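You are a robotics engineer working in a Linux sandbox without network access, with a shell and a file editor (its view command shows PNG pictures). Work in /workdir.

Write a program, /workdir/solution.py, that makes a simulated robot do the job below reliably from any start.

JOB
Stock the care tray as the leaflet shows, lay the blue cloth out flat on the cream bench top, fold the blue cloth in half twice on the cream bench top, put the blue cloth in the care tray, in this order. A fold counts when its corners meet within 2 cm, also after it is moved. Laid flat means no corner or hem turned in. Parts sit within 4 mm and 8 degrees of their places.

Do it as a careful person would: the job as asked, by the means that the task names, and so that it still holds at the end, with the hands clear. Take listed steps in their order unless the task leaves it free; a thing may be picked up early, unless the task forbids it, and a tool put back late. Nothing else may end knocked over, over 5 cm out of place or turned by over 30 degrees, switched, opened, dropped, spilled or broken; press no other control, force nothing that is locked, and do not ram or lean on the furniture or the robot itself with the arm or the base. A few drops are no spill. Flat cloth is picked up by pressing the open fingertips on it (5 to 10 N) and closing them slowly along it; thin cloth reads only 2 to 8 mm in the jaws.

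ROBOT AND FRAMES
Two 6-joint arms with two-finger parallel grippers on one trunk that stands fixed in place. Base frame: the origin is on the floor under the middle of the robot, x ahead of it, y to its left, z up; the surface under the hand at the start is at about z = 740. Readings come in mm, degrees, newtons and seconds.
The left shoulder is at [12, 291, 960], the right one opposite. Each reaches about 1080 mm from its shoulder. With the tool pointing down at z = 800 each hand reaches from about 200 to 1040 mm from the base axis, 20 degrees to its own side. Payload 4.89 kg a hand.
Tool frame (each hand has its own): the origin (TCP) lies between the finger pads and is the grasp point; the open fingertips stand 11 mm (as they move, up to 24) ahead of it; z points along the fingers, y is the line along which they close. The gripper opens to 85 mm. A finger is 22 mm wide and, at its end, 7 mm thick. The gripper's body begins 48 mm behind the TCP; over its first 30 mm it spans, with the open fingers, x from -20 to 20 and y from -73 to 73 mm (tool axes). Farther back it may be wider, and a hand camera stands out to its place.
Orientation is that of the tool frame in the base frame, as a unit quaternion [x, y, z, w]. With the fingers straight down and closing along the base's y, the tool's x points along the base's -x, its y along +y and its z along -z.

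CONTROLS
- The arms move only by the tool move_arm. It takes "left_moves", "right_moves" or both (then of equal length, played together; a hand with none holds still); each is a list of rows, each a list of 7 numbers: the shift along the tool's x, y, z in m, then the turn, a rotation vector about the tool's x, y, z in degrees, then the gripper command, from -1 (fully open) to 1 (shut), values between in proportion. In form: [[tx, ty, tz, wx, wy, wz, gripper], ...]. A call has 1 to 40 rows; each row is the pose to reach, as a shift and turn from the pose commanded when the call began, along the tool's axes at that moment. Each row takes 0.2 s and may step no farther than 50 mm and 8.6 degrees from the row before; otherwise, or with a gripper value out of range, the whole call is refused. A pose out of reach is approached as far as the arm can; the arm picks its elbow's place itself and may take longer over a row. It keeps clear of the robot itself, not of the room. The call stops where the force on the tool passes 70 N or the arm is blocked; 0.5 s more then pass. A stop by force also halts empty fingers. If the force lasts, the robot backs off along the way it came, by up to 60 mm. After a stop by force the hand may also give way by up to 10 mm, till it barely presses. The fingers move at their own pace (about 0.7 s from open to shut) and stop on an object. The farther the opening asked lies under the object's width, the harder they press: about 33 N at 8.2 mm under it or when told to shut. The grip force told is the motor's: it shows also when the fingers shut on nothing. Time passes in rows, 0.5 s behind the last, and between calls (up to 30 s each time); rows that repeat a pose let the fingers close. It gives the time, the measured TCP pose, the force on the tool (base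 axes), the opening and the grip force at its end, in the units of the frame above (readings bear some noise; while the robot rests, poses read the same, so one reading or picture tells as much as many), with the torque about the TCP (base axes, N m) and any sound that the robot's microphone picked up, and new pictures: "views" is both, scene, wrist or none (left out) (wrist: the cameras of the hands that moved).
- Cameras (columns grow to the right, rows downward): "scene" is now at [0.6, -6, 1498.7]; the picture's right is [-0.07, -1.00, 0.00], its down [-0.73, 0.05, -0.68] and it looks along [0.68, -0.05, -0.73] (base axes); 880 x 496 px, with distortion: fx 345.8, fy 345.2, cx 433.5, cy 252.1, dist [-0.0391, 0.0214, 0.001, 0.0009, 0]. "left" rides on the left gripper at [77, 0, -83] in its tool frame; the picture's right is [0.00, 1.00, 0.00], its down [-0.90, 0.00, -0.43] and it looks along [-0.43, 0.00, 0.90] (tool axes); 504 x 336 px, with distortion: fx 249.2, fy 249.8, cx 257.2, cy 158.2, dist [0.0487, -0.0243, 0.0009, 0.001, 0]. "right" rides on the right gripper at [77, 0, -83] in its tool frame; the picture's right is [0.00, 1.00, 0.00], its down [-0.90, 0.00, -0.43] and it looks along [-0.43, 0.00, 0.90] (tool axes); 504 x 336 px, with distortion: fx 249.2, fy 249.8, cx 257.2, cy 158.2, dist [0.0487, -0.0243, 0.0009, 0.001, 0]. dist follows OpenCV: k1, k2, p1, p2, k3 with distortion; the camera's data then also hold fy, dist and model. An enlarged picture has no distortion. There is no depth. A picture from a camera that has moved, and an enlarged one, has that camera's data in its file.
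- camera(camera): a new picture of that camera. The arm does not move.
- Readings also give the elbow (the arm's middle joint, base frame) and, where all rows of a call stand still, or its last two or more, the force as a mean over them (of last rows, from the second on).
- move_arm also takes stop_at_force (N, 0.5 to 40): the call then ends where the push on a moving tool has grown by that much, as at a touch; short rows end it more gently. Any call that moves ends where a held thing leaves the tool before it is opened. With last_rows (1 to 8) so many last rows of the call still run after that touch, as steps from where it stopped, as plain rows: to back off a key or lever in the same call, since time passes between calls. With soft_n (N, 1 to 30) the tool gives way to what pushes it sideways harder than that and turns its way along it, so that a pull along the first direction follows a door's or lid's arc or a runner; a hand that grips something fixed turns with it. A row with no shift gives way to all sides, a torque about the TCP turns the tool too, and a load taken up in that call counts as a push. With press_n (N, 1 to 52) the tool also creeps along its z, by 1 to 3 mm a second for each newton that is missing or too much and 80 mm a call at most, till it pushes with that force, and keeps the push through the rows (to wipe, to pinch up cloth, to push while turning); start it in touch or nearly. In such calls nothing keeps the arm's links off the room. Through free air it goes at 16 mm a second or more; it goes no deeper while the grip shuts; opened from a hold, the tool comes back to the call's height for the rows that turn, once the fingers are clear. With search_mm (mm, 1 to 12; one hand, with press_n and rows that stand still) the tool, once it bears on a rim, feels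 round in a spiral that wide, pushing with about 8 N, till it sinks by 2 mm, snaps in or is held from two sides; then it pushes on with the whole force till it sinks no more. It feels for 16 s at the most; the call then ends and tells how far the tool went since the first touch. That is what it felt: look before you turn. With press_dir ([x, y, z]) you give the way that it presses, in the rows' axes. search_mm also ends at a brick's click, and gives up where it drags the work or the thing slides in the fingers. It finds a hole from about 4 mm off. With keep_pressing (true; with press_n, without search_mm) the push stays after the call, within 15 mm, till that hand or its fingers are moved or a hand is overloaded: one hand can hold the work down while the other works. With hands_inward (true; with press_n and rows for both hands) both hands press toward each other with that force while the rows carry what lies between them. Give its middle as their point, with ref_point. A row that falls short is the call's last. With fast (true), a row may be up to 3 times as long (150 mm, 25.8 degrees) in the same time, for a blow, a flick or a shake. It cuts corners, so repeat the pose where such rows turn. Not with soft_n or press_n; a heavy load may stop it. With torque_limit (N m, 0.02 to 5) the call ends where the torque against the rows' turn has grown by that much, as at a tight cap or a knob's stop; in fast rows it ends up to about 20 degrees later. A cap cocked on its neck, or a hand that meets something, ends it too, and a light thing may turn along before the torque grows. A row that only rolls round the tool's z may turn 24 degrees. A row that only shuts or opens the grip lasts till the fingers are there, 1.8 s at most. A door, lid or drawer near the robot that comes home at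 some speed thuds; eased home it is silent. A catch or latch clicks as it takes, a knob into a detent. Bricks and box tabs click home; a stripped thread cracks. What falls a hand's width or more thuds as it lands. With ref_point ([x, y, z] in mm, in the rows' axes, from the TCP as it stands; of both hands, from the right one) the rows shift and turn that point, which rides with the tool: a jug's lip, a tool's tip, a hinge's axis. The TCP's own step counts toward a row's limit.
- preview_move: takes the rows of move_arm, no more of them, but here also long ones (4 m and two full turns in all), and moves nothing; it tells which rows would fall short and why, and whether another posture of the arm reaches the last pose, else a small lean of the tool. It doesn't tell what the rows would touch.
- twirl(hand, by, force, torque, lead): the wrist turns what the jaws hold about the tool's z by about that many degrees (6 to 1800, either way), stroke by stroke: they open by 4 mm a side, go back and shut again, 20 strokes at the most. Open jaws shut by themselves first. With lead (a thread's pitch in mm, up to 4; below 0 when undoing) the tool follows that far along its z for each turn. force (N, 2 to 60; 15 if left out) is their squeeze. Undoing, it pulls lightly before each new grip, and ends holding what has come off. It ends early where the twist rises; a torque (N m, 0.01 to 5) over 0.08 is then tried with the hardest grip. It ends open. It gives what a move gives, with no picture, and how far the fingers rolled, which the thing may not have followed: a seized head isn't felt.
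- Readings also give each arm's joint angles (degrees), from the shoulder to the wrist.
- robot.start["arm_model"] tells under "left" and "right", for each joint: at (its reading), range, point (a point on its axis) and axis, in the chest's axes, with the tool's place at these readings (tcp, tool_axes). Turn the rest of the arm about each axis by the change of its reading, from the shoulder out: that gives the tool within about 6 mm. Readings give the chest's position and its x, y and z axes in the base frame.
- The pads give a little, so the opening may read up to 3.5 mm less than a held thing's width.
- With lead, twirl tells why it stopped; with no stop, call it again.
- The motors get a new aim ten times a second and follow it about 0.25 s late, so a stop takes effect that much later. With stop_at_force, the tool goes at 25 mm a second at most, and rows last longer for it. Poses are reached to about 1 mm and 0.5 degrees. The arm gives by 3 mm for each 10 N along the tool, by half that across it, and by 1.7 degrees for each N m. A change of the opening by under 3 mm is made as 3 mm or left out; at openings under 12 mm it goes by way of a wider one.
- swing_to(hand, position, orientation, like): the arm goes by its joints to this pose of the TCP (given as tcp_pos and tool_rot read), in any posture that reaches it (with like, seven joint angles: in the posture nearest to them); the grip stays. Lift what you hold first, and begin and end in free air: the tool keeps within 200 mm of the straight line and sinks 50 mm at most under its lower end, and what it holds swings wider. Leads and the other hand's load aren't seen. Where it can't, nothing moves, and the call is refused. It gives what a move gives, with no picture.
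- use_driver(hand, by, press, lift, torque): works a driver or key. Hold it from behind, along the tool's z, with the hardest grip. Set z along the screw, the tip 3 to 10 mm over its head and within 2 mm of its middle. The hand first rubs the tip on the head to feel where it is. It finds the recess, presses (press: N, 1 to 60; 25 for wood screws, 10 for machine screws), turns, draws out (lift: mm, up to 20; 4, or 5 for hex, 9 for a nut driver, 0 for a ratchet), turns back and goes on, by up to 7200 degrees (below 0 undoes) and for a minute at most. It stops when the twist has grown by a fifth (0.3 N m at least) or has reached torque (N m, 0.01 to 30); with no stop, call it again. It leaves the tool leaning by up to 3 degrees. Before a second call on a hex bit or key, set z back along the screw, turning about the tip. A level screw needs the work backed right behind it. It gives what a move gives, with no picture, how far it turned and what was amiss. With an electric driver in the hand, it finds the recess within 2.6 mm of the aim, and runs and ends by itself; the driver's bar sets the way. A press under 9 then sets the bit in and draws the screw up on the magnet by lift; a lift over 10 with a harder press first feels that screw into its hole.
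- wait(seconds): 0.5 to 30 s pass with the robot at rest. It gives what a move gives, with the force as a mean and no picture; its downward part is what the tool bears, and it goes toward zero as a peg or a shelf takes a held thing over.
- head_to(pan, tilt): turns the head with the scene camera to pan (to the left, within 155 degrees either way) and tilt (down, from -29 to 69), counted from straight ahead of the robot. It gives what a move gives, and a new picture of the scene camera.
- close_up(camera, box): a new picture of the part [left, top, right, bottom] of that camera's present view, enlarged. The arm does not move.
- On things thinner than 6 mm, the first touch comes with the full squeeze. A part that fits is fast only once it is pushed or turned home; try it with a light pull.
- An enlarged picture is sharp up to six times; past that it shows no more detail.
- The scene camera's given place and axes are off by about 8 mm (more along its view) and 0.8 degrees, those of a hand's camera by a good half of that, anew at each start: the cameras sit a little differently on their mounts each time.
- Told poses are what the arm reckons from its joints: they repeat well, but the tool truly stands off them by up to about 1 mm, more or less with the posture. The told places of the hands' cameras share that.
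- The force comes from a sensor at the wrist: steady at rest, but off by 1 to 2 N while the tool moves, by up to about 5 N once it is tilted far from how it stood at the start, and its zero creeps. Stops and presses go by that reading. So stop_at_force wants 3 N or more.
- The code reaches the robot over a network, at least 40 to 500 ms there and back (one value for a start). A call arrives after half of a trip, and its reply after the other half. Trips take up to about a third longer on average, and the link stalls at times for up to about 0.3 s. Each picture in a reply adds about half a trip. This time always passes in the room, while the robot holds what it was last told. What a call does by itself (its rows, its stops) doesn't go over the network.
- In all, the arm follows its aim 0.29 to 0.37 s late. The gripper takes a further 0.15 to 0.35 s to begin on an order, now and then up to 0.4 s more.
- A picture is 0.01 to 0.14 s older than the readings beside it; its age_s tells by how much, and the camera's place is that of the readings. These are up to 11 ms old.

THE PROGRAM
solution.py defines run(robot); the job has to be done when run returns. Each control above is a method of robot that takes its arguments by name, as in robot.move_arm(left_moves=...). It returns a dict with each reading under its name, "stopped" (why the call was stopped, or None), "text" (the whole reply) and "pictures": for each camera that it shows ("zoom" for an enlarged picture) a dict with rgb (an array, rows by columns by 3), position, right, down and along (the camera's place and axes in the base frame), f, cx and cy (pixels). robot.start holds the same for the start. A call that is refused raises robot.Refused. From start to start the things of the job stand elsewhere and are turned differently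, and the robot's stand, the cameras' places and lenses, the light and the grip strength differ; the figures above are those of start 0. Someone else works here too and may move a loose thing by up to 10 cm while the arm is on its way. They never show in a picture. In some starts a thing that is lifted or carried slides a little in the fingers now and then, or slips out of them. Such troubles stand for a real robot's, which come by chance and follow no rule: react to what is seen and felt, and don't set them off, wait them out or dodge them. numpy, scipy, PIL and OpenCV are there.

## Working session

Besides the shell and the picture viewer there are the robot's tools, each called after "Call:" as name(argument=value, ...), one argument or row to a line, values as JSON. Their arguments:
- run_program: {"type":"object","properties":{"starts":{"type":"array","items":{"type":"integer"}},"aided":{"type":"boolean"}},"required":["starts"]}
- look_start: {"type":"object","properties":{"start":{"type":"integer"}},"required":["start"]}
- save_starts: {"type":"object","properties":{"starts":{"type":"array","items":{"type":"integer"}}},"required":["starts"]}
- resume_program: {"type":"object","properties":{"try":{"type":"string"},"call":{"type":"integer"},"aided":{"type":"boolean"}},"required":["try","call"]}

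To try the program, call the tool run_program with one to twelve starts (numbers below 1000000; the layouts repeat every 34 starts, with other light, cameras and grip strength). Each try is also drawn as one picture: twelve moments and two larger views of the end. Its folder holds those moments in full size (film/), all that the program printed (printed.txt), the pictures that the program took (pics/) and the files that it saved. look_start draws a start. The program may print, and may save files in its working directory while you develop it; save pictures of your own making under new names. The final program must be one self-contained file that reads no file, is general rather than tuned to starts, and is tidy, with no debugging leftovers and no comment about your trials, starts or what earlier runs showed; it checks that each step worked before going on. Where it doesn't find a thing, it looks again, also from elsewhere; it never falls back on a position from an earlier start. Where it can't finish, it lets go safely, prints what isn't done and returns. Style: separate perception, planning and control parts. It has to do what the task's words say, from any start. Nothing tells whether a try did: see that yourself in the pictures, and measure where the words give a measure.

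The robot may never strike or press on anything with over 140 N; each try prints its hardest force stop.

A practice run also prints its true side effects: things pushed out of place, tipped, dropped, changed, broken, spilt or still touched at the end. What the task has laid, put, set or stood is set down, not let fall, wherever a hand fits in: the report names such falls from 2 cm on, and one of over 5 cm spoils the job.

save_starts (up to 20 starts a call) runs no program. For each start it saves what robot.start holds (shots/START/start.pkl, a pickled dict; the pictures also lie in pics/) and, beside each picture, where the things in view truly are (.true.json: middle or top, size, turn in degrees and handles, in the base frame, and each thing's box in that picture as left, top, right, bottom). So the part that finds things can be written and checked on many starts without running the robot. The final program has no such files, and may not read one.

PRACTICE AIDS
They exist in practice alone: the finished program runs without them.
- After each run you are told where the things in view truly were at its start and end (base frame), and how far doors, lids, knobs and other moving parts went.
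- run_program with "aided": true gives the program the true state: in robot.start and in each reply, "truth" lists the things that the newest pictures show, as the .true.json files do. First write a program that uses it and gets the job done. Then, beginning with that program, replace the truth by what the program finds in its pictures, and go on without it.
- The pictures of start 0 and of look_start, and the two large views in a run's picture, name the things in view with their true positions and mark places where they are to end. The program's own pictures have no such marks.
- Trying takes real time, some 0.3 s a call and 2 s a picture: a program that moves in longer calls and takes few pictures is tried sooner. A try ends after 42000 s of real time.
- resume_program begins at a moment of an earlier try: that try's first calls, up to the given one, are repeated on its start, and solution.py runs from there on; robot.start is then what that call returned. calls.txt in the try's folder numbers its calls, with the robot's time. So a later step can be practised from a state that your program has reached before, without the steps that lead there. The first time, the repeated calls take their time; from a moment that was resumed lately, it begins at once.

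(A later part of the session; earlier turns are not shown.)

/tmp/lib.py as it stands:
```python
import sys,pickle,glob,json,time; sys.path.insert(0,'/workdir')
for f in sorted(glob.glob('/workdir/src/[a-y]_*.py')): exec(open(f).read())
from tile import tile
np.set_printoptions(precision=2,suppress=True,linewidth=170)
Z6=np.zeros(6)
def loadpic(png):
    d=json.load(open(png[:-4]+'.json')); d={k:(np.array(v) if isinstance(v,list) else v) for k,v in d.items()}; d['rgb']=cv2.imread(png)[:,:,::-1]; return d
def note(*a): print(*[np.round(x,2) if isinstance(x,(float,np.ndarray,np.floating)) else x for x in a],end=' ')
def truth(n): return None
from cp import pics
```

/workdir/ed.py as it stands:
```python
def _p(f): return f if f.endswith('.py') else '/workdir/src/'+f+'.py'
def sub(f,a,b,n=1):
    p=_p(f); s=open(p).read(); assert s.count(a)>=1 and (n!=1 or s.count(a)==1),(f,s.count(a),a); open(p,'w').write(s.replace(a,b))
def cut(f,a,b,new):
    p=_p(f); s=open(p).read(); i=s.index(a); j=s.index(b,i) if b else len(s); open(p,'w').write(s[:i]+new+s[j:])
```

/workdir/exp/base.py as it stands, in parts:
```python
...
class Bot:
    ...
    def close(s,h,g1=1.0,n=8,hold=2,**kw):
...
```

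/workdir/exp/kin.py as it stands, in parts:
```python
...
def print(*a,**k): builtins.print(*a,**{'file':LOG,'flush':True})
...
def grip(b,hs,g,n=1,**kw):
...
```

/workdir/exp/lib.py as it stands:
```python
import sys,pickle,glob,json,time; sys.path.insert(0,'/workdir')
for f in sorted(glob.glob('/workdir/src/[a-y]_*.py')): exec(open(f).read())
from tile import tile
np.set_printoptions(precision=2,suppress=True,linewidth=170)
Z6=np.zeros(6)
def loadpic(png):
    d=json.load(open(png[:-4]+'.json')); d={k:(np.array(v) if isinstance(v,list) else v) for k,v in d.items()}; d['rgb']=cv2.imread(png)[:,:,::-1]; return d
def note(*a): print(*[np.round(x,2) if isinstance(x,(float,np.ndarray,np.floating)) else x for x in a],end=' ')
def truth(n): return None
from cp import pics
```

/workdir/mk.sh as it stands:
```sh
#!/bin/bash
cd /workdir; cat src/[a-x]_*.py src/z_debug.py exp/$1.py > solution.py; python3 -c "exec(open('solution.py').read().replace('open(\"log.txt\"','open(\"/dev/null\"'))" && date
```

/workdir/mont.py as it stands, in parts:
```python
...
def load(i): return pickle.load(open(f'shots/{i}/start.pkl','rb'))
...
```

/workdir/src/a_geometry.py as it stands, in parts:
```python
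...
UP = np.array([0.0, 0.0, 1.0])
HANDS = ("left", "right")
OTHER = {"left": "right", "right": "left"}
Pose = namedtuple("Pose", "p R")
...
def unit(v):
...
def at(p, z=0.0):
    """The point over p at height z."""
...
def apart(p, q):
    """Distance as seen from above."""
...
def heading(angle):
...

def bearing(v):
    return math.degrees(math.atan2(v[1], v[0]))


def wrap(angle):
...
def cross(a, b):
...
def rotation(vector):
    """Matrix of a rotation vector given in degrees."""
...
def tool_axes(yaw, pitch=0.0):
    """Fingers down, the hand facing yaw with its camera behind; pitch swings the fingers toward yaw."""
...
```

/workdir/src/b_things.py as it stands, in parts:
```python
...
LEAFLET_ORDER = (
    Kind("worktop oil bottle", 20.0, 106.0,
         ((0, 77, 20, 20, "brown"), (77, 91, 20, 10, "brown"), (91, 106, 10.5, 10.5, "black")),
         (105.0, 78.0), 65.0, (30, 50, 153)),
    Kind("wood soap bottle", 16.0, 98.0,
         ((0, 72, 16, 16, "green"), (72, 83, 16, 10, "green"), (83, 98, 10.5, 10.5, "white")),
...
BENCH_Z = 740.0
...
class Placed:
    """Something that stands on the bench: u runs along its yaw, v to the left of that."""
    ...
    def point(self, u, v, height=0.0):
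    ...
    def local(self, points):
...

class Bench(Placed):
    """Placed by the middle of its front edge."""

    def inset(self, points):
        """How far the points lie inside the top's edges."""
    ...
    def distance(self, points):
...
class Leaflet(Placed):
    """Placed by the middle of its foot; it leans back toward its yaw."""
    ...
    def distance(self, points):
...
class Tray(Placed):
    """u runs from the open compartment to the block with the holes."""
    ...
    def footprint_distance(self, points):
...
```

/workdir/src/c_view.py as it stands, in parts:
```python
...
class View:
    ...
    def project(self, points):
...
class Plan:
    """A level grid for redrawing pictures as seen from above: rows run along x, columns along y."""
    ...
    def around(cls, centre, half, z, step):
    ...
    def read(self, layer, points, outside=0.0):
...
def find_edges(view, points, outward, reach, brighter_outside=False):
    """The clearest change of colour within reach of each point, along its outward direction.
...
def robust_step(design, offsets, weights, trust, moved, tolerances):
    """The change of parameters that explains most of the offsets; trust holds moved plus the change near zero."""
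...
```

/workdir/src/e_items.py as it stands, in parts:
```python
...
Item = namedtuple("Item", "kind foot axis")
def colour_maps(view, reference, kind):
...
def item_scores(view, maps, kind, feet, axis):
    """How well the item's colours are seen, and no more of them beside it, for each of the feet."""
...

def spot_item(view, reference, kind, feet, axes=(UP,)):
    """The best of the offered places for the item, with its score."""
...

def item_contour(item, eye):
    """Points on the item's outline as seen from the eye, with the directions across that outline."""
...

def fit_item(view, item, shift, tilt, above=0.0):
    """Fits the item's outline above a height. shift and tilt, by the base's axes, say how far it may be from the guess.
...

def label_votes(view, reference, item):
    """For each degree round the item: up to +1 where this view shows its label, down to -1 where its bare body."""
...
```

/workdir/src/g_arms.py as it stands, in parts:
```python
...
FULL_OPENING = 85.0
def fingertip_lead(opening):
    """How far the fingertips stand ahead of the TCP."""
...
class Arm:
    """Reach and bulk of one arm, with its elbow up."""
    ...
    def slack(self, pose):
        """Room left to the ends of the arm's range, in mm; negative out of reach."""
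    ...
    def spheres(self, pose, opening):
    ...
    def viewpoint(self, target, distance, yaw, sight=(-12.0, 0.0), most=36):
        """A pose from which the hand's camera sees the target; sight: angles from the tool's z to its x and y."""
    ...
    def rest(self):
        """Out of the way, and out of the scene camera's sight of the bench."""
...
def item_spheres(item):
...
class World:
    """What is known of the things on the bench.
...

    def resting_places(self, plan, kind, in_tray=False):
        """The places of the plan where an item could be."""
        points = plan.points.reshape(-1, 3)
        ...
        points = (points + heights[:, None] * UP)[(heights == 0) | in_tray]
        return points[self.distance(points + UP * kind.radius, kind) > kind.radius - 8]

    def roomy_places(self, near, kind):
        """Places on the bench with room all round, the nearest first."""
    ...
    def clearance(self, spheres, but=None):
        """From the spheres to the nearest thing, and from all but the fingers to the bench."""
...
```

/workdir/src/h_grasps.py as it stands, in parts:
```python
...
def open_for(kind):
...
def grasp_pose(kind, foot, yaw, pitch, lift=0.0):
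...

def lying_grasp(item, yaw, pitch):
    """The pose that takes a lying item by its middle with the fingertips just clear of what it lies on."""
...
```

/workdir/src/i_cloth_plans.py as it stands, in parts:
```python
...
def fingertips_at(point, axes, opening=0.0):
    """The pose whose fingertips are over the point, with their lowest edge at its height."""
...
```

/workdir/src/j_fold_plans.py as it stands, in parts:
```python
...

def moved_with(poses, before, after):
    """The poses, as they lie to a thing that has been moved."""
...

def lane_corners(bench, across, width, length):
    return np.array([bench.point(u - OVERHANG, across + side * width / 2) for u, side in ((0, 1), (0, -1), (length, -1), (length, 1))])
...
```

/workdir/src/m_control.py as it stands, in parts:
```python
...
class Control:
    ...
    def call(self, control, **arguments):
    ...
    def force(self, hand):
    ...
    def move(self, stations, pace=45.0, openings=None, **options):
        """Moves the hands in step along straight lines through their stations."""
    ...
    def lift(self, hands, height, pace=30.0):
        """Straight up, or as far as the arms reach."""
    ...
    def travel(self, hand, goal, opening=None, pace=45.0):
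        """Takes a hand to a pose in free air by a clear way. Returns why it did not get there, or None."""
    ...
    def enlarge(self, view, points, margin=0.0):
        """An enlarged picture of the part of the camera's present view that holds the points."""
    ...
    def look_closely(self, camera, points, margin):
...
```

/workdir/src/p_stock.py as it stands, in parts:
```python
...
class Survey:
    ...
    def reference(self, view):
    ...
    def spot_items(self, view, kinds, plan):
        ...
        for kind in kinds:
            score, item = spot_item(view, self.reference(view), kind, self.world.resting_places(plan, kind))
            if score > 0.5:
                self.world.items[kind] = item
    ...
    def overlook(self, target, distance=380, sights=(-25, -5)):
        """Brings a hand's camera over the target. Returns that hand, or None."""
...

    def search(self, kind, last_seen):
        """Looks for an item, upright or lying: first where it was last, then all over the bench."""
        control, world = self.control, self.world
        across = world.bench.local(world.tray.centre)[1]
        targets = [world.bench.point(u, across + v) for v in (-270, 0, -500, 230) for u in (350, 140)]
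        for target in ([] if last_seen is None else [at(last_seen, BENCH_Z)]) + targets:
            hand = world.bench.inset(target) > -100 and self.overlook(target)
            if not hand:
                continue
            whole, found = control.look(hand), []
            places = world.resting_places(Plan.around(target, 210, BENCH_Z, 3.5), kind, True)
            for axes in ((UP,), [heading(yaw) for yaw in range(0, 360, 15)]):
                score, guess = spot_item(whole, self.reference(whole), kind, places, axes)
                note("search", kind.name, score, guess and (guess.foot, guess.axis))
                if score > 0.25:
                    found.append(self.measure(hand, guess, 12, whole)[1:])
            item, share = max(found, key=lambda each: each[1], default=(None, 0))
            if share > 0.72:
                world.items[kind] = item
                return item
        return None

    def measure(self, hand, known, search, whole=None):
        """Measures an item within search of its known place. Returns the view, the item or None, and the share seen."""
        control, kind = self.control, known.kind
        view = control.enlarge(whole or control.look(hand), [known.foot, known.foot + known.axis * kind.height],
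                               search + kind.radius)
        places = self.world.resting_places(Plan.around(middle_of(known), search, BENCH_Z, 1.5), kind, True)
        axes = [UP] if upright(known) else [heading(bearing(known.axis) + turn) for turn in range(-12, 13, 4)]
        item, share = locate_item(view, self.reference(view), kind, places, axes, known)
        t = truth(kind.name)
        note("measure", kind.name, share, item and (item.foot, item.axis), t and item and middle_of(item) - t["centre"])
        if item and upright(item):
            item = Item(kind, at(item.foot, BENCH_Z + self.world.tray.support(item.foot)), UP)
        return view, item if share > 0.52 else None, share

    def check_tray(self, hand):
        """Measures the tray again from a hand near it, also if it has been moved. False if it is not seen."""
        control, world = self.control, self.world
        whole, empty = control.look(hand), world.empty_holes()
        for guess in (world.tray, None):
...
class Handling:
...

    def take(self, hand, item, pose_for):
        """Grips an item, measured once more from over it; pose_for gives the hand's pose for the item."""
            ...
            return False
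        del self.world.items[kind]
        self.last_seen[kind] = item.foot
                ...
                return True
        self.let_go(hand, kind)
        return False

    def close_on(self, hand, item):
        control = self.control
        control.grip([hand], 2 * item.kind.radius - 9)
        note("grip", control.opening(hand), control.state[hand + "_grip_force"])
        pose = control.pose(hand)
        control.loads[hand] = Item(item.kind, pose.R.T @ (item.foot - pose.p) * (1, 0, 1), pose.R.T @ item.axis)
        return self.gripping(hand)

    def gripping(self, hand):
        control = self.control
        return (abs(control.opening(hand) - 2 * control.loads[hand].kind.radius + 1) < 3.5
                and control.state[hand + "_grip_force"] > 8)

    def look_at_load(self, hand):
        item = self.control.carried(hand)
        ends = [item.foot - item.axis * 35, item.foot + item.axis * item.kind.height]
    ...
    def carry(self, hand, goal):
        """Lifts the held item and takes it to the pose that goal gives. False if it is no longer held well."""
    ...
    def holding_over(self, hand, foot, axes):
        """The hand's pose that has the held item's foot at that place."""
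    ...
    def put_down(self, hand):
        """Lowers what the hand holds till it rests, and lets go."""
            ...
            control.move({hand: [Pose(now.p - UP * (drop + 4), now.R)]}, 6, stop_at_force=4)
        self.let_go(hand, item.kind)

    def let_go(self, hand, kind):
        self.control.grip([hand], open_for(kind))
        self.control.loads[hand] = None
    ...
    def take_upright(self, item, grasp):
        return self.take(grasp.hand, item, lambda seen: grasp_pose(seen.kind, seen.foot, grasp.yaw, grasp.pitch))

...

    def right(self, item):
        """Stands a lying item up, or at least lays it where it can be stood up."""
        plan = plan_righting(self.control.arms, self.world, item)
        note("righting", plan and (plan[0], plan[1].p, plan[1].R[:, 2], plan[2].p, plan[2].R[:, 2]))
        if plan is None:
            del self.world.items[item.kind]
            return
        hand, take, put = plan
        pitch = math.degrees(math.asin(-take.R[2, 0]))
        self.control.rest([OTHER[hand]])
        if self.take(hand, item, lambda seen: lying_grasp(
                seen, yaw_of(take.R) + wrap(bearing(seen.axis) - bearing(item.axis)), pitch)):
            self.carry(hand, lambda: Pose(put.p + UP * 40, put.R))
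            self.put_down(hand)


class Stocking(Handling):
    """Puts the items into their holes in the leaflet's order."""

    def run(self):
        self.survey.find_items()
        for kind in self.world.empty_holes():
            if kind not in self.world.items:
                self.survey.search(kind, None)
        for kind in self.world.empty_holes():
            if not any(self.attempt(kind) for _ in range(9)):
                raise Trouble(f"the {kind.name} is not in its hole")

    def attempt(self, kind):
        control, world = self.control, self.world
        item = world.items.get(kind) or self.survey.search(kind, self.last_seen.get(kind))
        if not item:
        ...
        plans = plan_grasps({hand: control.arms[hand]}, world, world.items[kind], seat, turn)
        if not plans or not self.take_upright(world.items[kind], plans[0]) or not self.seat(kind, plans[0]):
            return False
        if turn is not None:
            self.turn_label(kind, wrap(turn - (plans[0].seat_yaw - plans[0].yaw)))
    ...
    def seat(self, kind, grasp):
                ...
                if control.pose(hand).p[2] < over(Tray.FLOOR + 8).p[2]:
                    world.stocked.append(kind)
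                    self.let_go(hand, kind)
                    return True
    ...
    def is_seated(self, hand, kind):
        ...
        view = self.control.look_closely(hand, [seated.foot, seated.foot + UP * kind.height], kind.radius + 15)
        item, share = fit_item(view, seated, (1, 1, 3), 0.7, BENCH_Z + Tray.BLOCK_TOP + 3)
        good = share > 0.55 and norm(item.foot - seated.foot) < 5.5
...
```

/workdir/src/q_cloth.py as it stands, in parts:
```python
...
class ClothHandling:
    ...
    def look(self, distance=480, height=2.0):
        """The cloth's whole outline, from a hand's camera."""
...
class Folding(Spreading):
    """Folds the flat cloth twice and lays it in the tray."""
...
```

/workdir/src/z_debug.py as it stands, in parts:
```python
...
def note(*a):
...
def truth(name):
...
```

```bash
cd /workdir && cp -r src old/src_0314 && cat > /tmp/e.py <<'E'
from ed import *
cut('e_items','def spot_item(','def item_contour','''def spot_item(views, references, kind, middles, axes):
    """The score and the item for the best of the offered middles and axes."""
    pixels = views[0].project(middles)
    middles = middles[((pixels > 0) & (pixels < views[0].size)).all(1)]
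    maps = [colour_maps(view, reference, kind) for view, reference in zip(views, references)]
    best = (0.0, None)
    for axis in axes if len(middles) else ():
        feet = middles - axis * kind.height / 2
        scores = np.mean([item_scores(view, each, kind, feet, axis) for view, each in zip(views, maps)], 0)
        if scores.max() > best[0]:
            best = (float(scores.max()), Item(kind, feet[np.argmax(scores)], axis))
    return best


def postures(kind, places):
    """Middles and axes for an item that stands on the places, for one that lies on them, and for one that leans."""
    yaws = range(0, 360, 15)
    yield places + UP * kind.height / 2, [UP]
    yield places + UP * kind.radius, [heading(yaw) for yaw in yaws]
    yield (np.vstack([places * (1, 1, 0) + UP * (BENCH_Z + height) for height in range(22, 60, 6)]),
           [direction(yaw, rise) for yaw in yaws for rise in (-42, -28, -14, 14, 28, 42, 56, 70)])


''')
sub('a_geometry','''def bearing(v):''','''def direction(yaw, rise):
    return heading(yaw) * math.cos(math.radians(rise)) + UP * math.sin(math.radians(rise))


def rise_of(v):
    return math.degrees(math.atan2(v[2], math.hypot(v[0], v[1])))


def bearing(v):''')
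cut('e_items','def fit_item(','def label_votes','''def contour_offsets(view, item, reach, above):
    """Points of the item's outline above a height, their normals, how far off the edges are, and their steps."""
    points, normals = item_contour(item, view.eye)
    points, normals = points[points[:, 2] > above], normals[points[:, 2] > above]
    pixels, steps = find_edges(view, points, normals, reach)
    rays = view.rays(pixels)
    rays *= (((points - view.eye) * rays).sum(1) / (rays * rays).sum(1))[:, None]
    return points, normals, ((view.eye + rays - points) * normals).sum(1), steps


def fit_item(views, item, shift, tilt, above=0.0):
    """Fits the item's outline above a height. shift and tilt, by the base's axes, say how far it may be from the guess.

    Returns the item and the share of its outline that was found."""
    trust = 0.3 / np.r_[shift, np.radians(tilt) * np.ones(3)]
    moved = np.zeros(6)
    for reach in (5.0, 3.0, 1.5, 1.0):
        seen = [contour_offsets(view, item, reach, above) for view in views]
        points, normals, offsets, steps = map(np.concatenate, zip(*seen))
        middle = item.foot + item.axis * item.kind.hold
        design = np.hstack([normals, np.cross(points - middle, normals)])
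        clear = np.clip(steps / 0.06, 0, 1) * (steps > 0.012)
        change = robust_step(design, offsets, clear, trust, moved, reach * np.array([2.0, 1.0, 0.5, 0.25, 0.25]))
        moved += change
        axis = unit(rotation(np.degrees(change[3:])) @ item.axis)
        item = Item(item.kind, middle + change[:3] - axis * item.kind.hold, axis)
    return item, float(np.mean((abs(offsets - design @ change) < 0.6) & (steps > 0.012)))


def middle_of(item):
    return item.foot + item.axis * item.kind.height / 2


def upright(item):
    return rise_of(item.axis) > 82


def locate_item(views, references, guess, middles):
    """The item near the guess or with one of the middles, and the share of its outline that is seen."""
    kind, yaw, rise = guess.kind, bearing(guess.axis), rise_of(guess.axis)
    if upright(guess):
        axes, freedom = [UP], ((6, 6, 0.2), 0.1)
    elif abs(rise) < 5 or len(views) == 1:
        axes, freedom = [direction(yaw + turn, rise) for turn in range(-12, 13, 4)], ((6, 6, 0.2), (0.3, 0.3, 10))
    else:
        axes = [direction(yaw + turn, rise + more) for turn in range(-12, 13, 6) for more in range(-10, 11, 5)]
        middles, freedom = np.vstack([middles + UP * height for height in range(-6, 7, 3)]), ((6, 6, 6), 10)
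    best = (None, 0.0)
    for start in filter(None, (guess, spot_item(views, references, kind, middles, axes)[1])):
        sight = unit(at(start.foot - views[0].eye if upright(start) else start.axis))
        fits = [fit_item(views, start._replace(foot=start.foot + shift * sight), *freedom) for shift in (0, -6, 6, -12, 12)]
        for item, share in sorted(fits, key=lambda fit: -fit[1]):
            if share > best[1] and spot_item(views, references, kind, middle_of(item)[None], [item.axis])[0] > 0.2:
                best = (item, share)
    return best


''')
sub('p_stock','''            score, item = spot_item(view, self.reference(view), kind, self.world.resting_places(plan, kind))
''','''            middles = self.world.resting_places(plan, kind) + UP * kind.height / 2
            score, item = spot_item([view], [self.reference(view)], kind, middles, [UP])
''')
cut('p_stock','    def search(self','    def check_tray','''    def search(self, kind, last_seen):
        """Looks for an item, in any posture: first where it was last, then all over the bench."""
        control, world = self.control, self.world
        across = world.bench.local(world.tray.centre)[1]
        targets = [world.bench.point(u, across + v) for v in (-270, 0, -500, 230) for u in (350, 140)]
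        for target in ([] if last_seen is None else [at(last_seen, BENCH_Z)]) + targets:
            hand = world.bench.inset(target) > -100 and self.overlook(target, sights=(-14, -28, -5))
            if not hand:
                continue
            whole, places = control.look(hand), world.resting_places(Plan.around(target, 210, BENCH_Z, 3.5), kind, True)
            score, guess = max((spot_item([whole], [self.reference(whole)], kind, *posture)
                                for posture in itertools.islice(postures(kind, places), 2)), key=lambda each: each[0])
            note("search", kind.name, score, guess and (guess.foot, guess.axis))
            item = score > 0.2 and self.examine(hand, whole, guess)
            if item:
                world.items[kind] = item
                return item
        return None

    def examine(self, hand, whole, guess):
        """Looks from both sides at what a view shows of an item, to tell how it rests. None if it is not there."""
        control, arm, kind, middle = self.control, self.control.arms[hand], guess.kind, middle_of(guess)
        views = [control.enlarge(whole, middle, 85)]
        for aside in (24, -24):
            pose = arm.viewpoint(middle, 330, bearing(middle - arm.base), (-16, aside))
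            if pose and not control.travel(hand, pose, FULL_OPENING):
                views.append(control.look_closely(hand, middle, 85))
        references, found = [self.reference(view) for view in views], []
        places = self.world.resting_places(Plan.around(middle, 45, BENCH_Z, 3.5), kind, True, -1e3)
        for posture, likelihood in zip(postures(kind, places), (1.0, 1.0, 0.85)):
            score, rough = spot_item(views, references, kind, *posture)
            if score > 0.2:
                middles = Plan.around(middle_of(rough), 10, middle_of(rough)[2], 2.0).points.reshape(-1, 3)
                item, share = locate_item(views, references, rough, middles)
                t = truth(kind.name); note("examine", len(views), score, share, item and (middle_of(item), bearing(item.axis), rise_of(item.axis)), t and item and (middle_of(item) - t["centre"], t["tilt"]))
                if share > 0.5:
                    found.append((likelihood * (share + 0.3 * score), item))
        return max(found, key=lambda each: each[0])[1] if found else None

    def measure(self, hand, known, search, whole=None):
        """Measures an item within search of its known place. Returns the view, the item or None, and the share seen."""
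        control, kind, middle = self.control, known.kind, middle_of(known)
        view = control.enlarge(whole or control.look(hand), [known.foot, known.foot + known.axis * kind.height],
                               search + kind.radius)
        places = self.world.resting_places(Plan.around(middle, search, BENCH_Z, 1.5), kind, True)
        item, share = locate_item([view], [self.reference(view)], known, places * (1, 1, 0) + UP * middle[2])
        t = truth(kind.name)
        note("measure", kind.name, share, item and (item.foot, item.axis), t and item and middle_of(item) - t["centre"])
        if item and upright(item):
            item = Item(kind, at(item.foot, known.foot[2]), UP)
        return view, item if share > (0.52 if upright(known) else 0.4) else None, share

''')
sub('g_arms','''    def resting_places(self, plan, kind, in_tray=False):
        """The places of the plan where an item could be."""''','''    def resting_places(self, plan, kind, in_tray=False, gap=-8.0):
        """The places of the plan where an item could be, with this gap to other things."""''')
sub('g_arms','kind) > kind.radius - 8]','kind) > kind.radius + gap]')
sub('p_stock','fit_item(view, seated','fit_item([view], seated')
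cut('h_grasps','def lying_grasp(',None,'''def grip_width(item, closing):
    """The item's size along the line on which the fingers close."""
    return item.kind.height if abs(item.axis @ closing) > 0.7 else 2 * item.kind.radius


def fallen_grasp(item, turn, pitch, offset):
    """The pose that takes a fallen item with the fingertips just clear of what it lies on.

    turn and pitch count from its axis; offset is from its middle, the way that the hand faces."""
    along = bearing(item.axis)
    axes, slant = tool_axes(along + turn, pitch), rotation(heading(along - 90) * rise_of(item.axis))
    depth = min(8, item.kind.radius - 11 * abs(axes[2, 0]) - 2) / -axes[2, 2]
    reach = offset * heading(along + turn) + axes[:, 2] * (depth - fingertip_lead(grip_width(item, slant @ axes[:, 1])))
    return Pose(middle_of(item) + slant @ reach, slant @ axes)


def fits_from_above(arm, world, kind, pose, opening):
    poses = [Pose(pose.p + UP * height, pose.R) for height in (0, 25, 70)]
    return all(arm.slack(each) > 8 and world.clearance(arm.spheres(each, opening), kind) > 0.5 for each in poses)


def plan_putting(arm, world, item, take, places, standing):
    """The pose that puts a fallen item down on one of the places: standing, or lying so that it can be stood up."""
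    kind, along = item.kind, bearing(item.axis)
    raised = rotation(heading(along - 90) * (90 * standing - rise_of(item.axis)))
    for place, aside in itertools.product(places, (0, -45, 45) if standing else (130, 230)):
        turn = rotation(UP * (bearing(place - arm.base) + aside - along)) @ raised
        middle = place + UP * (kind.height / 2 if standing else kind.radius)
        put = Pose(middle + turn @ (take.p - middle_of(item)), turn @ take.R)
        if fits_from_above(arm, world, kind, put, FULL_OPENING):
            return put
    return None


def plan_righting(arms, world, item):
    """How to take a fallen item and put it down: upright if that can be, else lying so that it can be righted.

    Returns the hand, the pose and the opening to take it with and the pose to put it down in, or None."""
    kind, places = item.kind, world.roomy_places(item.foot, item.kind)[:25]
    grasps = [(0, pitch, 0.1 * kind.height) for pitch in (-52, -42)]
    grasps += [(turn, pitch, way * share * kind.height) for share in (0.1, -0.1, -0.3) for pitch in (0, 25, -25)
               for turn, way in ((0, 1), (180, -1))]
    if kind.height < FULL_OPENING - 8:
        grasps += itertools.product((90, -90), (0, 20), (0, 6.5, -6.5))
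    for turn, pitch, offset in grasps:
        take = fallen_grasp(item, turn, pitch, offset)
        for play, arm in itertools.product((13, 7), sorted(arms.values(), key=lambda arm: apart(arm.base, item.foot))):
            opening = grip_width(item, take.R[:, 1]) + play
            put = fits_from_above(arm, world, kind, take, opening) and plan_putting(arm, world, item, take, places, pitch < -40)
            if put:
                return arm.hand, take, opening, put
    return None


def plan_nudge(arms, world, item, length=35.0):
    """How to drag a fallen item out into the open under the fingertips: hand, opening, first and last pose. Or None."""
    kind, along, spine = item.kind, bearing(item.axis), item_spheres(item)[:, :3]
    ways = sorted(map(heading, along + np.arange(0, 360, 45)),
                  key=lambda way: -min(world.distance(spine + length * way, kind).min(), world.bench.inset(spine + length * way).min()))
    top = middle_of(item) + UP * kind.radius / max(apart(item.axis, (0, 0)), 0.6)
    for way, turn, offset, pitch, arm in itertools.product(ways[:3], (0, 180, 90, -90), (0, 7), (0, 20), arms.values()):
        opening = 0.0 if turn % 180 or offset else max(2 * kind.radius - 21, 0.0)
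        poses = [fingertips_at(top + way * (offset + shift), tool_axes(along + turn, pitch), opening) for shift in (0, length)]
        if all(fits_from_above(arm, world, kind, pose, opening) for pose in poses):
            return arm.hand, opening, poses
    return None
''')
cut('p_stock','    def take(self, hand, item, pose_for):','        del self.world.items[kind]','''    def take(self, hand, item, pose_for, opening):
        """Grips an item, measured once more from over it; pose_for gives the hand's pose for the item."""
        control, kind = self.control, item.kind
        pose = pose_for(item)
        rise = max(kind.height * max(item.axis[2], 0) + item.foot[2] - pose.p[2], 0) + 45
        if control.travel(hand, Pose(pose.p + UP * rise, pose.R), opening):
            return False
''')
cut('p_stock','    def close_on(','    def look_at_load','''    def close_on(self, hand, item):
        control = self.control
        control.grip([hand], grip_width(item, control.pose(hand).R[:, 1]) - 9)
        note("grip", control.opening(hand), control.state[hand + "_grip_force"])
        pose = control.pose(hand)
        middle, axis = pose.R.T @ (middle_of(item) - pose.p) * (1, 0, 1), pose.R.T @ item.axis
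        control.loads[hand] = Item(item.kind, middle - axis * item.kind.height / 2, axis)
        return self.gripping(hand)

    def gripping(self, hand):
        control = self.control
        return (abs(control.opening(hand) - grip_width(control.loads[hand], (0, 1, 0)) + 1) < 3.5
                and control.state[hand + "_grip_force"] > 8)

''')
sub('p_stock','''        self.let_go(hand, kind)
        return False

    def close_on''','''        self.let_go(hand, kind, opening)
        return False

    def close_on''')
sub('p_stock','''        self.let_go(hand, item.kind)

    def let_go(self, hand, kind):
        self.control.grip([hand], open_for(kind))''','''        self.let_go(hand, item.kind, grip_width(item, now.R[:, 1]) + 16)

    def let_go(self, hand, kind, opening=None):
        self.control.grip([hand], opening or open_for(kind))''')
sub('p_stock','''        return self.take(grasp.hand, item, lambda seen: grasp_pose(seen.kind, seen.foot, grasp.yaw, grasp.pitch))''',
'''        return self.take(grasp.hand, item, lambda seen: grasp_pose(seen.kind, seen.foot, grasp.yaw, grasp.pitch),
                         open_for(item.kind))''')
cut('p_stock','    def right(self','class Stocking','''    def right(self, item):
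        """Stands a fallen item up, or at least moves it to where it can be stood up."""
        plan = plan_righting(self.control.arms, self.world, item)
        note("righting", plan and (plan[0], plan[1].p, plan[1].R[:, 2], plan[2], plan[3].p, plan[3].R[:, 2]))
        if plan is None:
            return self.nudge(item)
        hand, take, opening, put = plan
        self.control.rest([OTHER[hand]])
        planned = Placed(middle_of(item), bearing(item.axis))
        if self.take(hand, item, lambda seen: moved_with([take], planned, Placed(middle_of(seen), bearing(seen.axis)))[0], opening):
            self.carry(hand, lambda: Pose(put.p + UP * 40, put.R))
            self.put_down(hand)

    def nudge(self, item):
        """Drags a fallen item away from what keeps the fingers from it."""
        control, plan = self.control, plan_nudge(self.control.arms, self.world, item)
        note("nudge", plan and (plan[0], plan[1], plan[2][0].p, plan[2][1].p - plan[2][0].p))
        if plan:
            hand, opening, (first, last) = plan
            control.rest([OTHER[hand]])
            if not control.travel(hand, Pose(first.p + UP * 45, first.R), opening):
                control.move({hand: [Pose(first.p - UP * 8, first.R)]}, 3, stop_at_force=3)
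                now = control.pose(hand)
                note("nudge at", now.p - first.p, control.force(hand))
                control.move({hand: [Pose(now.p + last.p - first.p, now.R)]}, 4, stop_at_force=10)
                note("nudge end", control.pose(hand).p - last.p, control.force(hand))
                control.lift([hand], 60, 15)
        self.last_seen[item.kind] = middle_of(self.world.items.pop(item.kind))


''')
sub('p_stock','''        if not plans or not self.take_upright(world.items[kind], plans[0]) or not self.seat(kind, plans[0]):
            return False
''','''        if not plans or not self.take_upright(world.items[kind], plans[0]):
            return False
        if not self.seat(kind, plans[0]) and not (apart(self.last_seen[kind], seat) < 15 and self.is_seated(hand, kind)):
            return False
        world.stocked.append(kind)
''')
sub('p_stock','''                    world.stocked.append(kind)
                    self.let_go''','''                    self.let_go''')
sub('p_stock','for _ in range(9))','for _ in range(14))')
s=open('src/j_fold_plans.py').read(); a=s.index('def moved_with'); b=s.index('def lane_corners'); mw=s[a:b]
open('src/j_fold_plans.py','w').write(s[:a]+s[b:])
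sub('b_things','class Bench(Placed)',mw+'class Bench(Placed)')
E
python3 /tmp/e.py && ./mk.sh w1; head -30 exp/t_plan.py
```

```text
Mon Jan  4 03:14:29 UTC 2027
exec(open('/workdir/exp/lib.py').read()); note=lambda *a: None
from multiprocessing import Pool
WS=pickle.load(open('exp/worlds.pkl','rb')); st=pickle.load(open('shots/0/start.pkl','rb')); arms={h:Arm(h,st) for h in HANDS}
SEED=int(sys.argv[1])
def world(s):
    w=World(); W=WS[s]; w.bench,w.tray,w.leaflet,site=Bench(*W[0]),Tray(*W[1]),Leaflet(*W[2]),Placed(*W[3]); w.stocked=list(LEAFLET_ORDER)
    if SEED:
        rng=np.random.default_rng(SEED*100+s)
        while True:
            t=Tray(w.tray.centre+heading(rng.uniform(0,360))*rng.uniform(50,100),w.tray.yaw+rng.uniform(-10,10))
            C=np.array([t.point(u,v,20) for u in(-155,155) for v in(-112,112)])
            if w.bench.inset(C).min()>5 and w.leaflet.distance(C).min()>5: break
        w.tray=t; site=plan_site(arms,w)
    return w,site
def one(s):
    w,site=world(s); b=w.bench; txt='%2d'%s
    if not site: return txt+' NOSITE'
    C=np.array([site.point(u*145,v*145) for u,v in((-1,1),(-1,-1),(1,-1),(1,1))]); way=1 if site.centre[1]>w.tray.centre[1] else -1
    for wd,ln,pl in((290,290,plan_fold),(145,290,plan_fold),(145,145,plan_stowing)):
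        t=time.time(); L=plan_lanes(arms,w,C.mean(0),wd,ln,pl); t1=time.time()-t
        if not L: return txt+' | NOLANE'
        t=time.time(); sh=plan_shift(arms,w,C,L[0]); t2=time.time()-t
        C=lane_corners(b,L[0],wd,ln); p=pl(arms,w,C)
        d=' '.join('%.0f/%.0f'%(math.degrees(math.asin(q[0].R[:,2]@b.axes[1])),math.degrees(math.acos(abs(q[0].R[2,1])))) for q in p.going.values())
        txt+=' | n%d m%.0f sh%s c%.0f %s t%.0f+%.0f'%(len(L),things_margin(w,np.linspace(C,np.roll(C,1,0),8)).min(),'%.0f'%sh[0] if sh else 'NONE',p.cost,d,t1,t2)
        C[:2]+=b.axes[0]*145; C=np.roll(C,-way,0)
    return txt
if __name__=='__main__':
    print('\n'.join(Pool(2).map(one,[int(a) for a in sys.argv[2:]] or range(34),1)))
```

```bash
cd /workdir && cat > exp/t_right.py <<'E'
exec(open('/workdir/exp/lib.py').read()); note=lambda *a: None
from multiprocessing import Pool
from collections import Counter
WS=pickle.load(open('exp/worlds.pkl','rb')); st=pickle.load(open('shots/0/start.pkl','rb')); arms={h:Arm(h,st) for h in HANDS}
def one(n):
    rng=np.random.default_rng(n); s=n%34
    w=World(); W=WS[s]; w.bench,w.tray,w.leaflet=Bench(*W[0]),Tray(*W[1]),Leaflet(*W[2])
    k=rng.integers(5); kind=LEAFLET_ORDER[k]; w.stocked=list(LEAFLET_ORDER[:k]); mode=['in','wall','out','outwall'][n//34%4]
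    while True:
        ax=heading(rng.uniform(0,360) if 'wall' not in mode else w.tray.yaw+90*rng.integers(4))
        m=(w.tray.point(rng.uniform(-147,55),rng.uniform(-104,104),6) if mode in('in','wall') else w.tray.point(rng.uniform(-330,330),rng.uniform(-280,280)))+UP*kind.radius
        if mode[0]=='o' and w.tray.footprint_distance(m)<0: continue
        it=Item(kind,m-ax*kind.height/2,ax); sp=item_spheres(it)[:,:3]; d=w.distance(sp).min()-kind.radius
        if d>0 and w.bench.inset(sp).min()>10 and ('wall' not in mode or d<2): break
    seq=''; t=time.time()
    for _ in range(6):
        p=plan_righting(arms,w,it)
        if p:
            h,take,op,put=p; T=put.R@take.R.T; seq+='E' if grip_width(it,take.R[:,1])==kind.height else ''
            it=Item(kind,put.p+T@(it.foot-take.p),T@it.axis)
            if upright(it): seq+='U'; assert abs(it.foot[2]-740)<.1; break
            seq+='L'
        else:
            p=plan_nudge(arms,w,it)
            if not p: seq+='X'; break
            seq+='N'; it=it._replace(foot=it.foot+0.8*(p[2][1].p-p[2][0].p))
    if seq[-1]!='U': print(n,s,mode,kind.name,seq,w.tray.local(m).round(),m.round(),round(wrap(bearing(ax)-w.tray.yaw)),round(w.tray.yaw),flush=True)
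    return mode,seq,time.time()-t
R=Pool(2).map(one,range(int(sys.argv[1])),1)
print(sorted(Counter(r[:2] for r in R).items()),max(r[2] for r in R))
E
time python3 exp/t_right.py 544
```

```text
126 24 outwall wood soap bottle NNNNNN [  94. -128.   16.] [ 535. -230.  756.] -180 -90
254 16 outwall wood soap bottle NNNNNN [ -87. -128.   16.] [561. -28. 756.] 0 -93
402 28 outwall touch-up stick X [-192.  277.   10.] [1006.   22.  750.] 0 -98
[(('in', 'ELU'), 7), (('in', 'LU'), 44), (('in', 'NLU'), 4), (('in', 'U'), 81), (('out', 'ELU'), 9), (('out', 'LLU'), 1), (('out', 'LU'), 44), (('out', 'NU'), 1), (('out', 'U'), 81), (('outwall', 'ELLU'), 2), (('outwall', 'ELU'), 34), (('outwall', 'LU'), 43), (('outwall', 'NLU'), 10), (('outwall', 'NNLU'), 1), (('outwall', 'NNNNNN'), 2), (('outwall', 'NNNU'), 1), (('outwall', 'NNU'), 1), (('outwall', 'NU'), 10), (('outwall', 'U'), 31), (('outwall', 'X'), 1), (('wall', 'ELU'), 26), (('wall', 'LU'), 24), (('wall', 'NELU'), 3), (('wall', 'NLU'), 15), (('wall', 'NNU'), 9), (('wall', 'NU'), 25), (('wall', 'U'), 34)] 0.1796870231628418
real	0m7.331s
user	0m14.016s
sys	0m0.125s
```

```bash
cd /workdir && cat > exp/w2.py <<'E'
_seat = Stocking.seat
_dropped = set()
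def _dropping(self, kind, grasp):
    if kind in _dropped: return _seat(self, kind, grasp)
    _dropped.add(kind)
    control, tray, hand = self.control, self.world.tray, grasp.hand
    rng = np.random.default_rng(int(abs(tray.centre[0]) // 8 + kind.height))
    spots = {"nearwall": (rng.uniform(-100, 20), rng.choice([-1, 1]) * (100 - kind.radius)), "onwall": (rng.uniform(-100, 20), np.sign(tray.axes[1][0]) * (108 + rng.uniform(-8, 8))),
             "blockedge": (55 + rng.uniform(-12, 3), rng.uniform(-70, 20)), "block": (rng.uniform(80, 125), rng.uniform(-60, -20))}
    name = rng.choice(list(spots)[:4 if kind.height > 90 else 3]); axes = tool_axes(grasp.seat_yaw, grasp.pitch)
    if self.carry(hand, lambda: self.holding_over(hand, tray.point(*spots[name], 54), axes)):
        now = control.pose(hand); way = heading(rng.uniform(0, 360))
        control.play({hand: [Pose(now.p + way * d, now.R) for d in (-12, -12, 0, 12)]}, {hand: [control.asked[hand]] + [open_for(kind)] * 3})
        control.call("wait", seconds=1.5); control.look(hand); t = truth(kind.name)
        note("DROP", kind.name, name, t and (tray.local(t["centre"]), t["tilt"]))
    self.put_down(hand)
    return False
Stocking.seat = _dropping
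Folding.run = lambda self: None
E
./mk.sh w2
```

```text
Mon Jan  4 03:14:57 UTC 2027
```

Call:
run_program(
  starts=[8,10,11,12,16,28],
  aided=true,
)

```text
start 8: the program ran to its end; ended at 670 s after 517 calls; force stops 0; side effects: none; picture: runs/066_start8/film.png
truly, at the start (base frame, mm): care tray middle [705.0, -209.0, 760.0], turned -91.0 degrees; worktop oil bottle middle [980.0, -275.0, 793.0], turned 104.0 degrees; wood soap bottle middle [703.0, -453.0, 789.0], turned 131.0 degrees; beeswax jar middle [976.0, -390.0, 766.0], turned 145.0 degrees; touch-up stick middle [782.0, -522.0, 775.0], turned 49.0 degrees; touch-up pen middle [955.0, -92.0, 776.0], turned -64.0 degrees; blue cloth middle [778.0, 158.0, 757.0], its own corners [[721.0, 263.0, 741.0], [740.0, 161.0, 744.0], [865.0, 63.0, 741.0], [850.0, 199.0, 741.0]], 26% lying open; cream bench top top [930.0, -50.0, 740.0], turned -90.0 degrees; care tray top [705.0, -163.0, 746.0], turned -91.0 degrees
truly, at the end (base frame, mm): care tray middle [705.0, -209.0, 760.0], turned -91.0 degrees; worktop oil bottle middle [781.0, -314.0, 799.0], turned -91.0 degrees; wood soap bottle middle [730.0, -314.0, 795.0], turned -86.0 degrees; beeswax jar middle [672.0, -312.0, 772.0], turned -93.0 degrees; touch-up stick middle [616.0, -286.0, 781.0], turned -150.0 degrees; touch-up pen middle [616.0, -338.0, 782.0], turned 29.0 degrees; blue cloth middle [778.0, 158.0, 757.0], its own corners [[721.0, 263.0, 741.0], [740.0, 161.0, 744.0], [865.0, 63.0, 741.0], [850.0, 199.0, 741.0]], 26% lying open; cream bench top top [930.0, -50.0, 740.0], turned -90.0 degrees; care tray top [705.0, -163.0, 746.0], turned -91.0 degrees
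Done: the tray is stocked, and the cloth lies folded in it.

start 10: the program ran to its end; ended at 456 s after 257 calls; force stops 0; side effects: none; picture: runs/066_start10/film.png
truly, at the start (base frame, mm): care tray middle [647.0, -115.0, 760.0], turned -86.0 degrees; worktop oil bottle middle [798.0, -370.0, 793.0], turned -179.0 degrees; wood soap bottle middle [849.0, -128.0, 789.0], turned 134.0 degrees; beeswax jar middle [635.0, -391.0, 766.0], turned -161.0 degrees; touch-up stick middle [869.0, -188.0, 775.0], turned -147.0 degrees; touch-up pen middle [809.0, -35.0, 776.0], turned -96.0 degrees; blue cloth middle [681.0, 215.0, 757.0], its own corners [[636.0, 325.0, 741.0], [649.0, 232.0, 746.0], [786.0, 138.0, 741.0], [610.0, 160.0, 741.0]], 25% lying open; cream bench top top [880.0, 50.0, 740.0], turned -90.0 degrees; care tray top [644.0, -70.0, 746.0], turned -86.0 degrees
truly, at the end (base frame, mm): care tray middle [647.0, -115.0, 760.0], turned -86.0 degrees; worktop oil bottle middle [950.0, 34.0, 760.0], turned -44.0 degrees; wood soap bottle middle [849.0, -128.0, 789.0], turned 134.0 degrees; beeswax jar middle [635.0, -391.0, 766.0], turned -161.0 degrees; touch-up stick middle [869.0, -188.0, 775.0], turned -147.0 degrees; touch-up pen middle [840.0, -17.0, 747.0], turned -59.0 degrees; blue cloth middle [681.0, 215.0, 757.0], its own corners [[636.0, 325.0, 741.0], [649.0, 232.0, 746.0], [786.0, 138.0, 741.0], [610.0, 160.0, 741.0]], 25% lying open; cream bench top top [880.0, 50.0, 740.0], turned -90.0 degrees; care tray top [644.0, -70.0, 746.0], turned -86.0 degrees
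Stopped: the worktop oil bottle is not in its hole. Not done: put the worktop oil bottle in its hole; put the wood soap bottle in its hole; put the beeswax jar in its hole; put the touch-up stick in its hole; put the touch-up pen in its hole; lay the cloth out flat; fold it in half; fold it in half again; put it in the tray.

start 11: the program ran to its end; ended at 1103 s after 702 calls; force stops 0; side effects: none; picture: runs/066_start11/film.png
truly, at the start (base frame, mm): care tray middle [659.0, -94.0, 760.0], turned -96.0 degrees; worktop oil bottle middle [834.0, -221.0, 793.0], turned -55.0 degrees; wood soap bottle middle [807.0, -334.0, 789.0], turned -137.0 degrees; beeswax jar middle [538.0, -399.0, 766.0], turned 176.0 degrees; touch-up stick middle [729.0, -362.0, 775.0], turned -84.0 degrees; touch-up pen middle [827.0, -47.0, 776.0], turned -66.0 degrees; blue cloth middle [629.0, 257.0, 757.0], its own corners [[615.0, 381.0, 741.0], [617.0, 282.0, 741.0], [711.0, 143.0, 741.0], [670.0, 287.0, 743.0]], 24% lying open; cream bench top top [880.0, 100.0, 740.0], turned -90.0 degrees; care tray top [663.0, -48.0, 746.0], turned -96.0 degrees
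truly, at the end (base frame, mm): care tray middle [659.0, -94.0, 760.0], turned -96.0 degrees; worktop oil bottle middle [726.0, -207.0, 799.0], turned -98.0 degrees; wood soap bottle middle [674.0, -200.0, 795.0], turned -96.0 degrees; beeswax jar middle [617.0, -195.0, 772.0], turned -95.0 degrees; touch-up stick middle [581.0, -19.0, 781.0], turned -89.0 degrees; touch-up pen middle [827.0, -47.0, 776.0], turned -66.0 degrees; blue cloth middle [629.0, 257.0, 757.0], its own corners [[615.0, 381.0, 741.0], [617.0, 282.0, 741.0], [711.0, 143.0, 741.0], [670.0, 287.0, 743.0]], 24% lying open; cream bench top top [880.0, 100.0, 740.0], turned -90.0 degrees; care tray top [663.0, -48.0, 746.0], turned -96.0 degrees
Stopped: the touch-up stick is not in its hole. Not done: put the touch-up stick in its hole; put the touch-up pen in its hole; lay the cloth out flat; fold it in half; fold it in half again; put it in the tray.

start 12: the program ran to its end; ended at 1107 s after 716 calls; force stops 0; side effects: none; picture: runs/066_start12/film.png
truly, at the start (base frame, mm): care tray middle [716.0, -210.0, 760.0], turned -100.0 degrees; worktop oil bottle middle [566.0, -492.0, 793.0], turned 49.0 degrees; wood soap bottle middle [714.0, -458.0, 789.0], turned -42.0 degrees; beeswax jar middle [818.0, -490.0, 766.0], turned 66.0 degrees; touch-up stick middle [884.0, -255.0, 775.0], turned 49.0 degrees; touch-up pen middle [889.0, -192.0, 776.0], turned -90.0 degrees; blue cloth middle [691.0, 133.0, 760.0], its own corners [[640.0, 230.0, 745.0], [685.0, 139.0, 741.0], [811.0, 82.0, 741.0], [640.0, 160.0, 781.0]], 19% lying open; cream bench top top [930.0, -50.0, 740.0], turned -90.0 degrees; care tray top [724.0, -165.0, 746.0], turned -100.0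 degrees
truly, at the end (base frame, mm): care tray middle [716.0, -210.0, 760.0], turned -100.0 degrees; worktop oil bottle middle [775.0, -328.0, 799.0], turned -101.0 degrees; wood soap bottle middle [723.0, -318.0, 795.0], turned -101.0 degrees; beeswax jar middle [666.0, -309.0, 772.0], turned -99.0 degrees; touch-up stick middle [893.0, -369.0, 750.0], turned 43.0 degrees; touch-up pen middle [952.0, -124.0, 747.0], turned -106.0 degrees; blue cloth middle [691.0, 133.0, 760.0], its own corners [[640.0, 230.0, 745.0], [685.0, 139.0, 741.0], [811.0, 82.0, 741.0], [640.0, 160.0, 781.0]], 19% lying open; cream bench top top [930.0, -50.0, 740.0], turned -90.0 degrees; care tray top [724.0, -165.0, 746.0], turned -100.0 degrees
Stopped: the touch-up stick is not in its hole. Not done: put the touch-up stick in its hole; put the touch-up pen in its hole; lay the cloth out flat; fold it in half; fold it in half again; put it in the tray.

start 16: the program ran to its end; ended at 804 s after 627 calls; force stops 0; side effects: none; picture: runs/066_start16/film.png
truly, at the start (base frame, mm): care tray middle [685.0, -122.0, 760.0], turned -93.0 degrees; worktop oil bottle middle [910.0, -194.0, 793.0], turned 123.0 degrees; wood soap bottle middle [608.0, -414.0, 789.0], turned -29.0 degrees; beeswax jar middle [851.0, -406.0, 766.0], turned 21.0 degrees; touch-up stick middle [952.0, -28.0, 775.0], turned -70.0 degrees; touch-up pen middle [884.0, -6.0, 776.0], turned -95.0 degrees; blue cloth middle [736.0, 265.0, 758.0], its own corners [[757.0, 384.0, 743.0], [738.0, 289.0, 741.0], [772.0, 124.0, 741.0], [650.0, 302.0, 741.0]], 29% lying open; cream bench top top [930.0, 50.0, 740.0], turned -90.0 degrees; care tray top [688.0, -76.0, 746.0],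 turned -93.0 degrees
truly, at the end (base frame, mm): care tray middle [688.0, -131.0, 760.0], turned -94.0 degrees; worktop oil bottle middle [758.0, -240.0, 799.0], turned -94.0 degrees; wood soap bottle middle [707.0, -237.0, 795.0], turned -93.0 degrees; beeswax jar middle [650.0, -233.0, 772.0], turned -92.0 degrees; touch-up stick middle [596.0, -202.0, 781.0], turned -122.0 degrees; touch-up pen middle [688.0, -172.0, 782.0], turned -172.0 degrees; blue cloth middle [736.0, 265.0, 758.0], its own corners [[757.0, 384.0, 743.0], [738.0, 289.0, 741.0], [772.0, 124.0, 741.0], [650.0, 302.0, 741.0]], 29% lying open; cream bench top top [930.0, 50.0, 740.0], turned -90.0 degrees; care tray top [692.0, -85.0, 746.0], turned -94.0 degrees
Stopped: the touch-up pen is not in its hole. Not done: put the touch-up pen in its hole; lay the cloth out flat; fold it in half; fold it in half again; put it in the tray.

start 28: the program ran to its end; ended at 649 s after 506 calls; force stops 1, the hardest at 93 N; side effects: none; picture: runs/066_start28/film.png
truly, at the start (base frame, mm): care tray middle [705.0, -130.0, 760.0], turned -98.0 degrees; worktop oil bottle middle [932.0, -103.0, 793.0], turned -146.0 degrees; wood soap bottle middle [662.0, -366.0, 789.0], turned 14.0 degrees; beeswax jar middle [900.0, -301.0, 766.0], turned -61.0 degrees; touch-up stick middle [748.0, -340.0, 775.0], turned -153.0 degrees; touch-up pen middle [968.0, -14.0, 776.0], turned -108.0 degrees; blue cloth middle [724.0, 268.0, 756.0], its own corners [[712.0, 379.0, 741.0], [693.0, 291.0, 741.0], [819.0, 159.0, 741.0], [637.0, 283.0, 741.0]], 30% lying open; cream bench top top [930.0, 50.0, 740.0], turned -90.0 degrees; care tray top [711.0, -84.0, 746.0], turned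 -98.0 degrees
truly, at the end (base frame, mm): care tray middle [627.0, -235.0, 760.0], turned -79.0 degrees; worktop oil bottle middle [722.0, -325.0, 799.0], turned -64.0 degrees; wood soap bottle middle [672.0, -333.0, 795.0], turned -60.0 degrees; beeswax jar middle [615.0, -346.0, 780.0], turned 3.0 degrees; touch-up stick middle [749.0, -380.0, 775.0], turned -136.0 degrees; touch-up pen middle [968.0, -14.0, 776.0], turned -108.0 degrees; blue cloth middle [724.0, 268.0, 756.0], its own corners [[712.0, 379.0, 741.0], [693.0, 291.0, 741.0], [819.0, 159.0, 741.0], [637.0, 283.0, 741.0]], 30% lying open; cream bench top top [930.0, 50.0, 740.0], turned -90.0 degrees; care tray top [618.0, -190.0, 746.0], turned -79.0 degrees
Stopped: the beeswax jar is not in its hole. Not done: put the beeswax jar in its hole; put the touch-up stick in its hole; put the touch-up pen in its hole; lay the cloth out flat; fold it in half; fold it in half again; put it in the tray.
```

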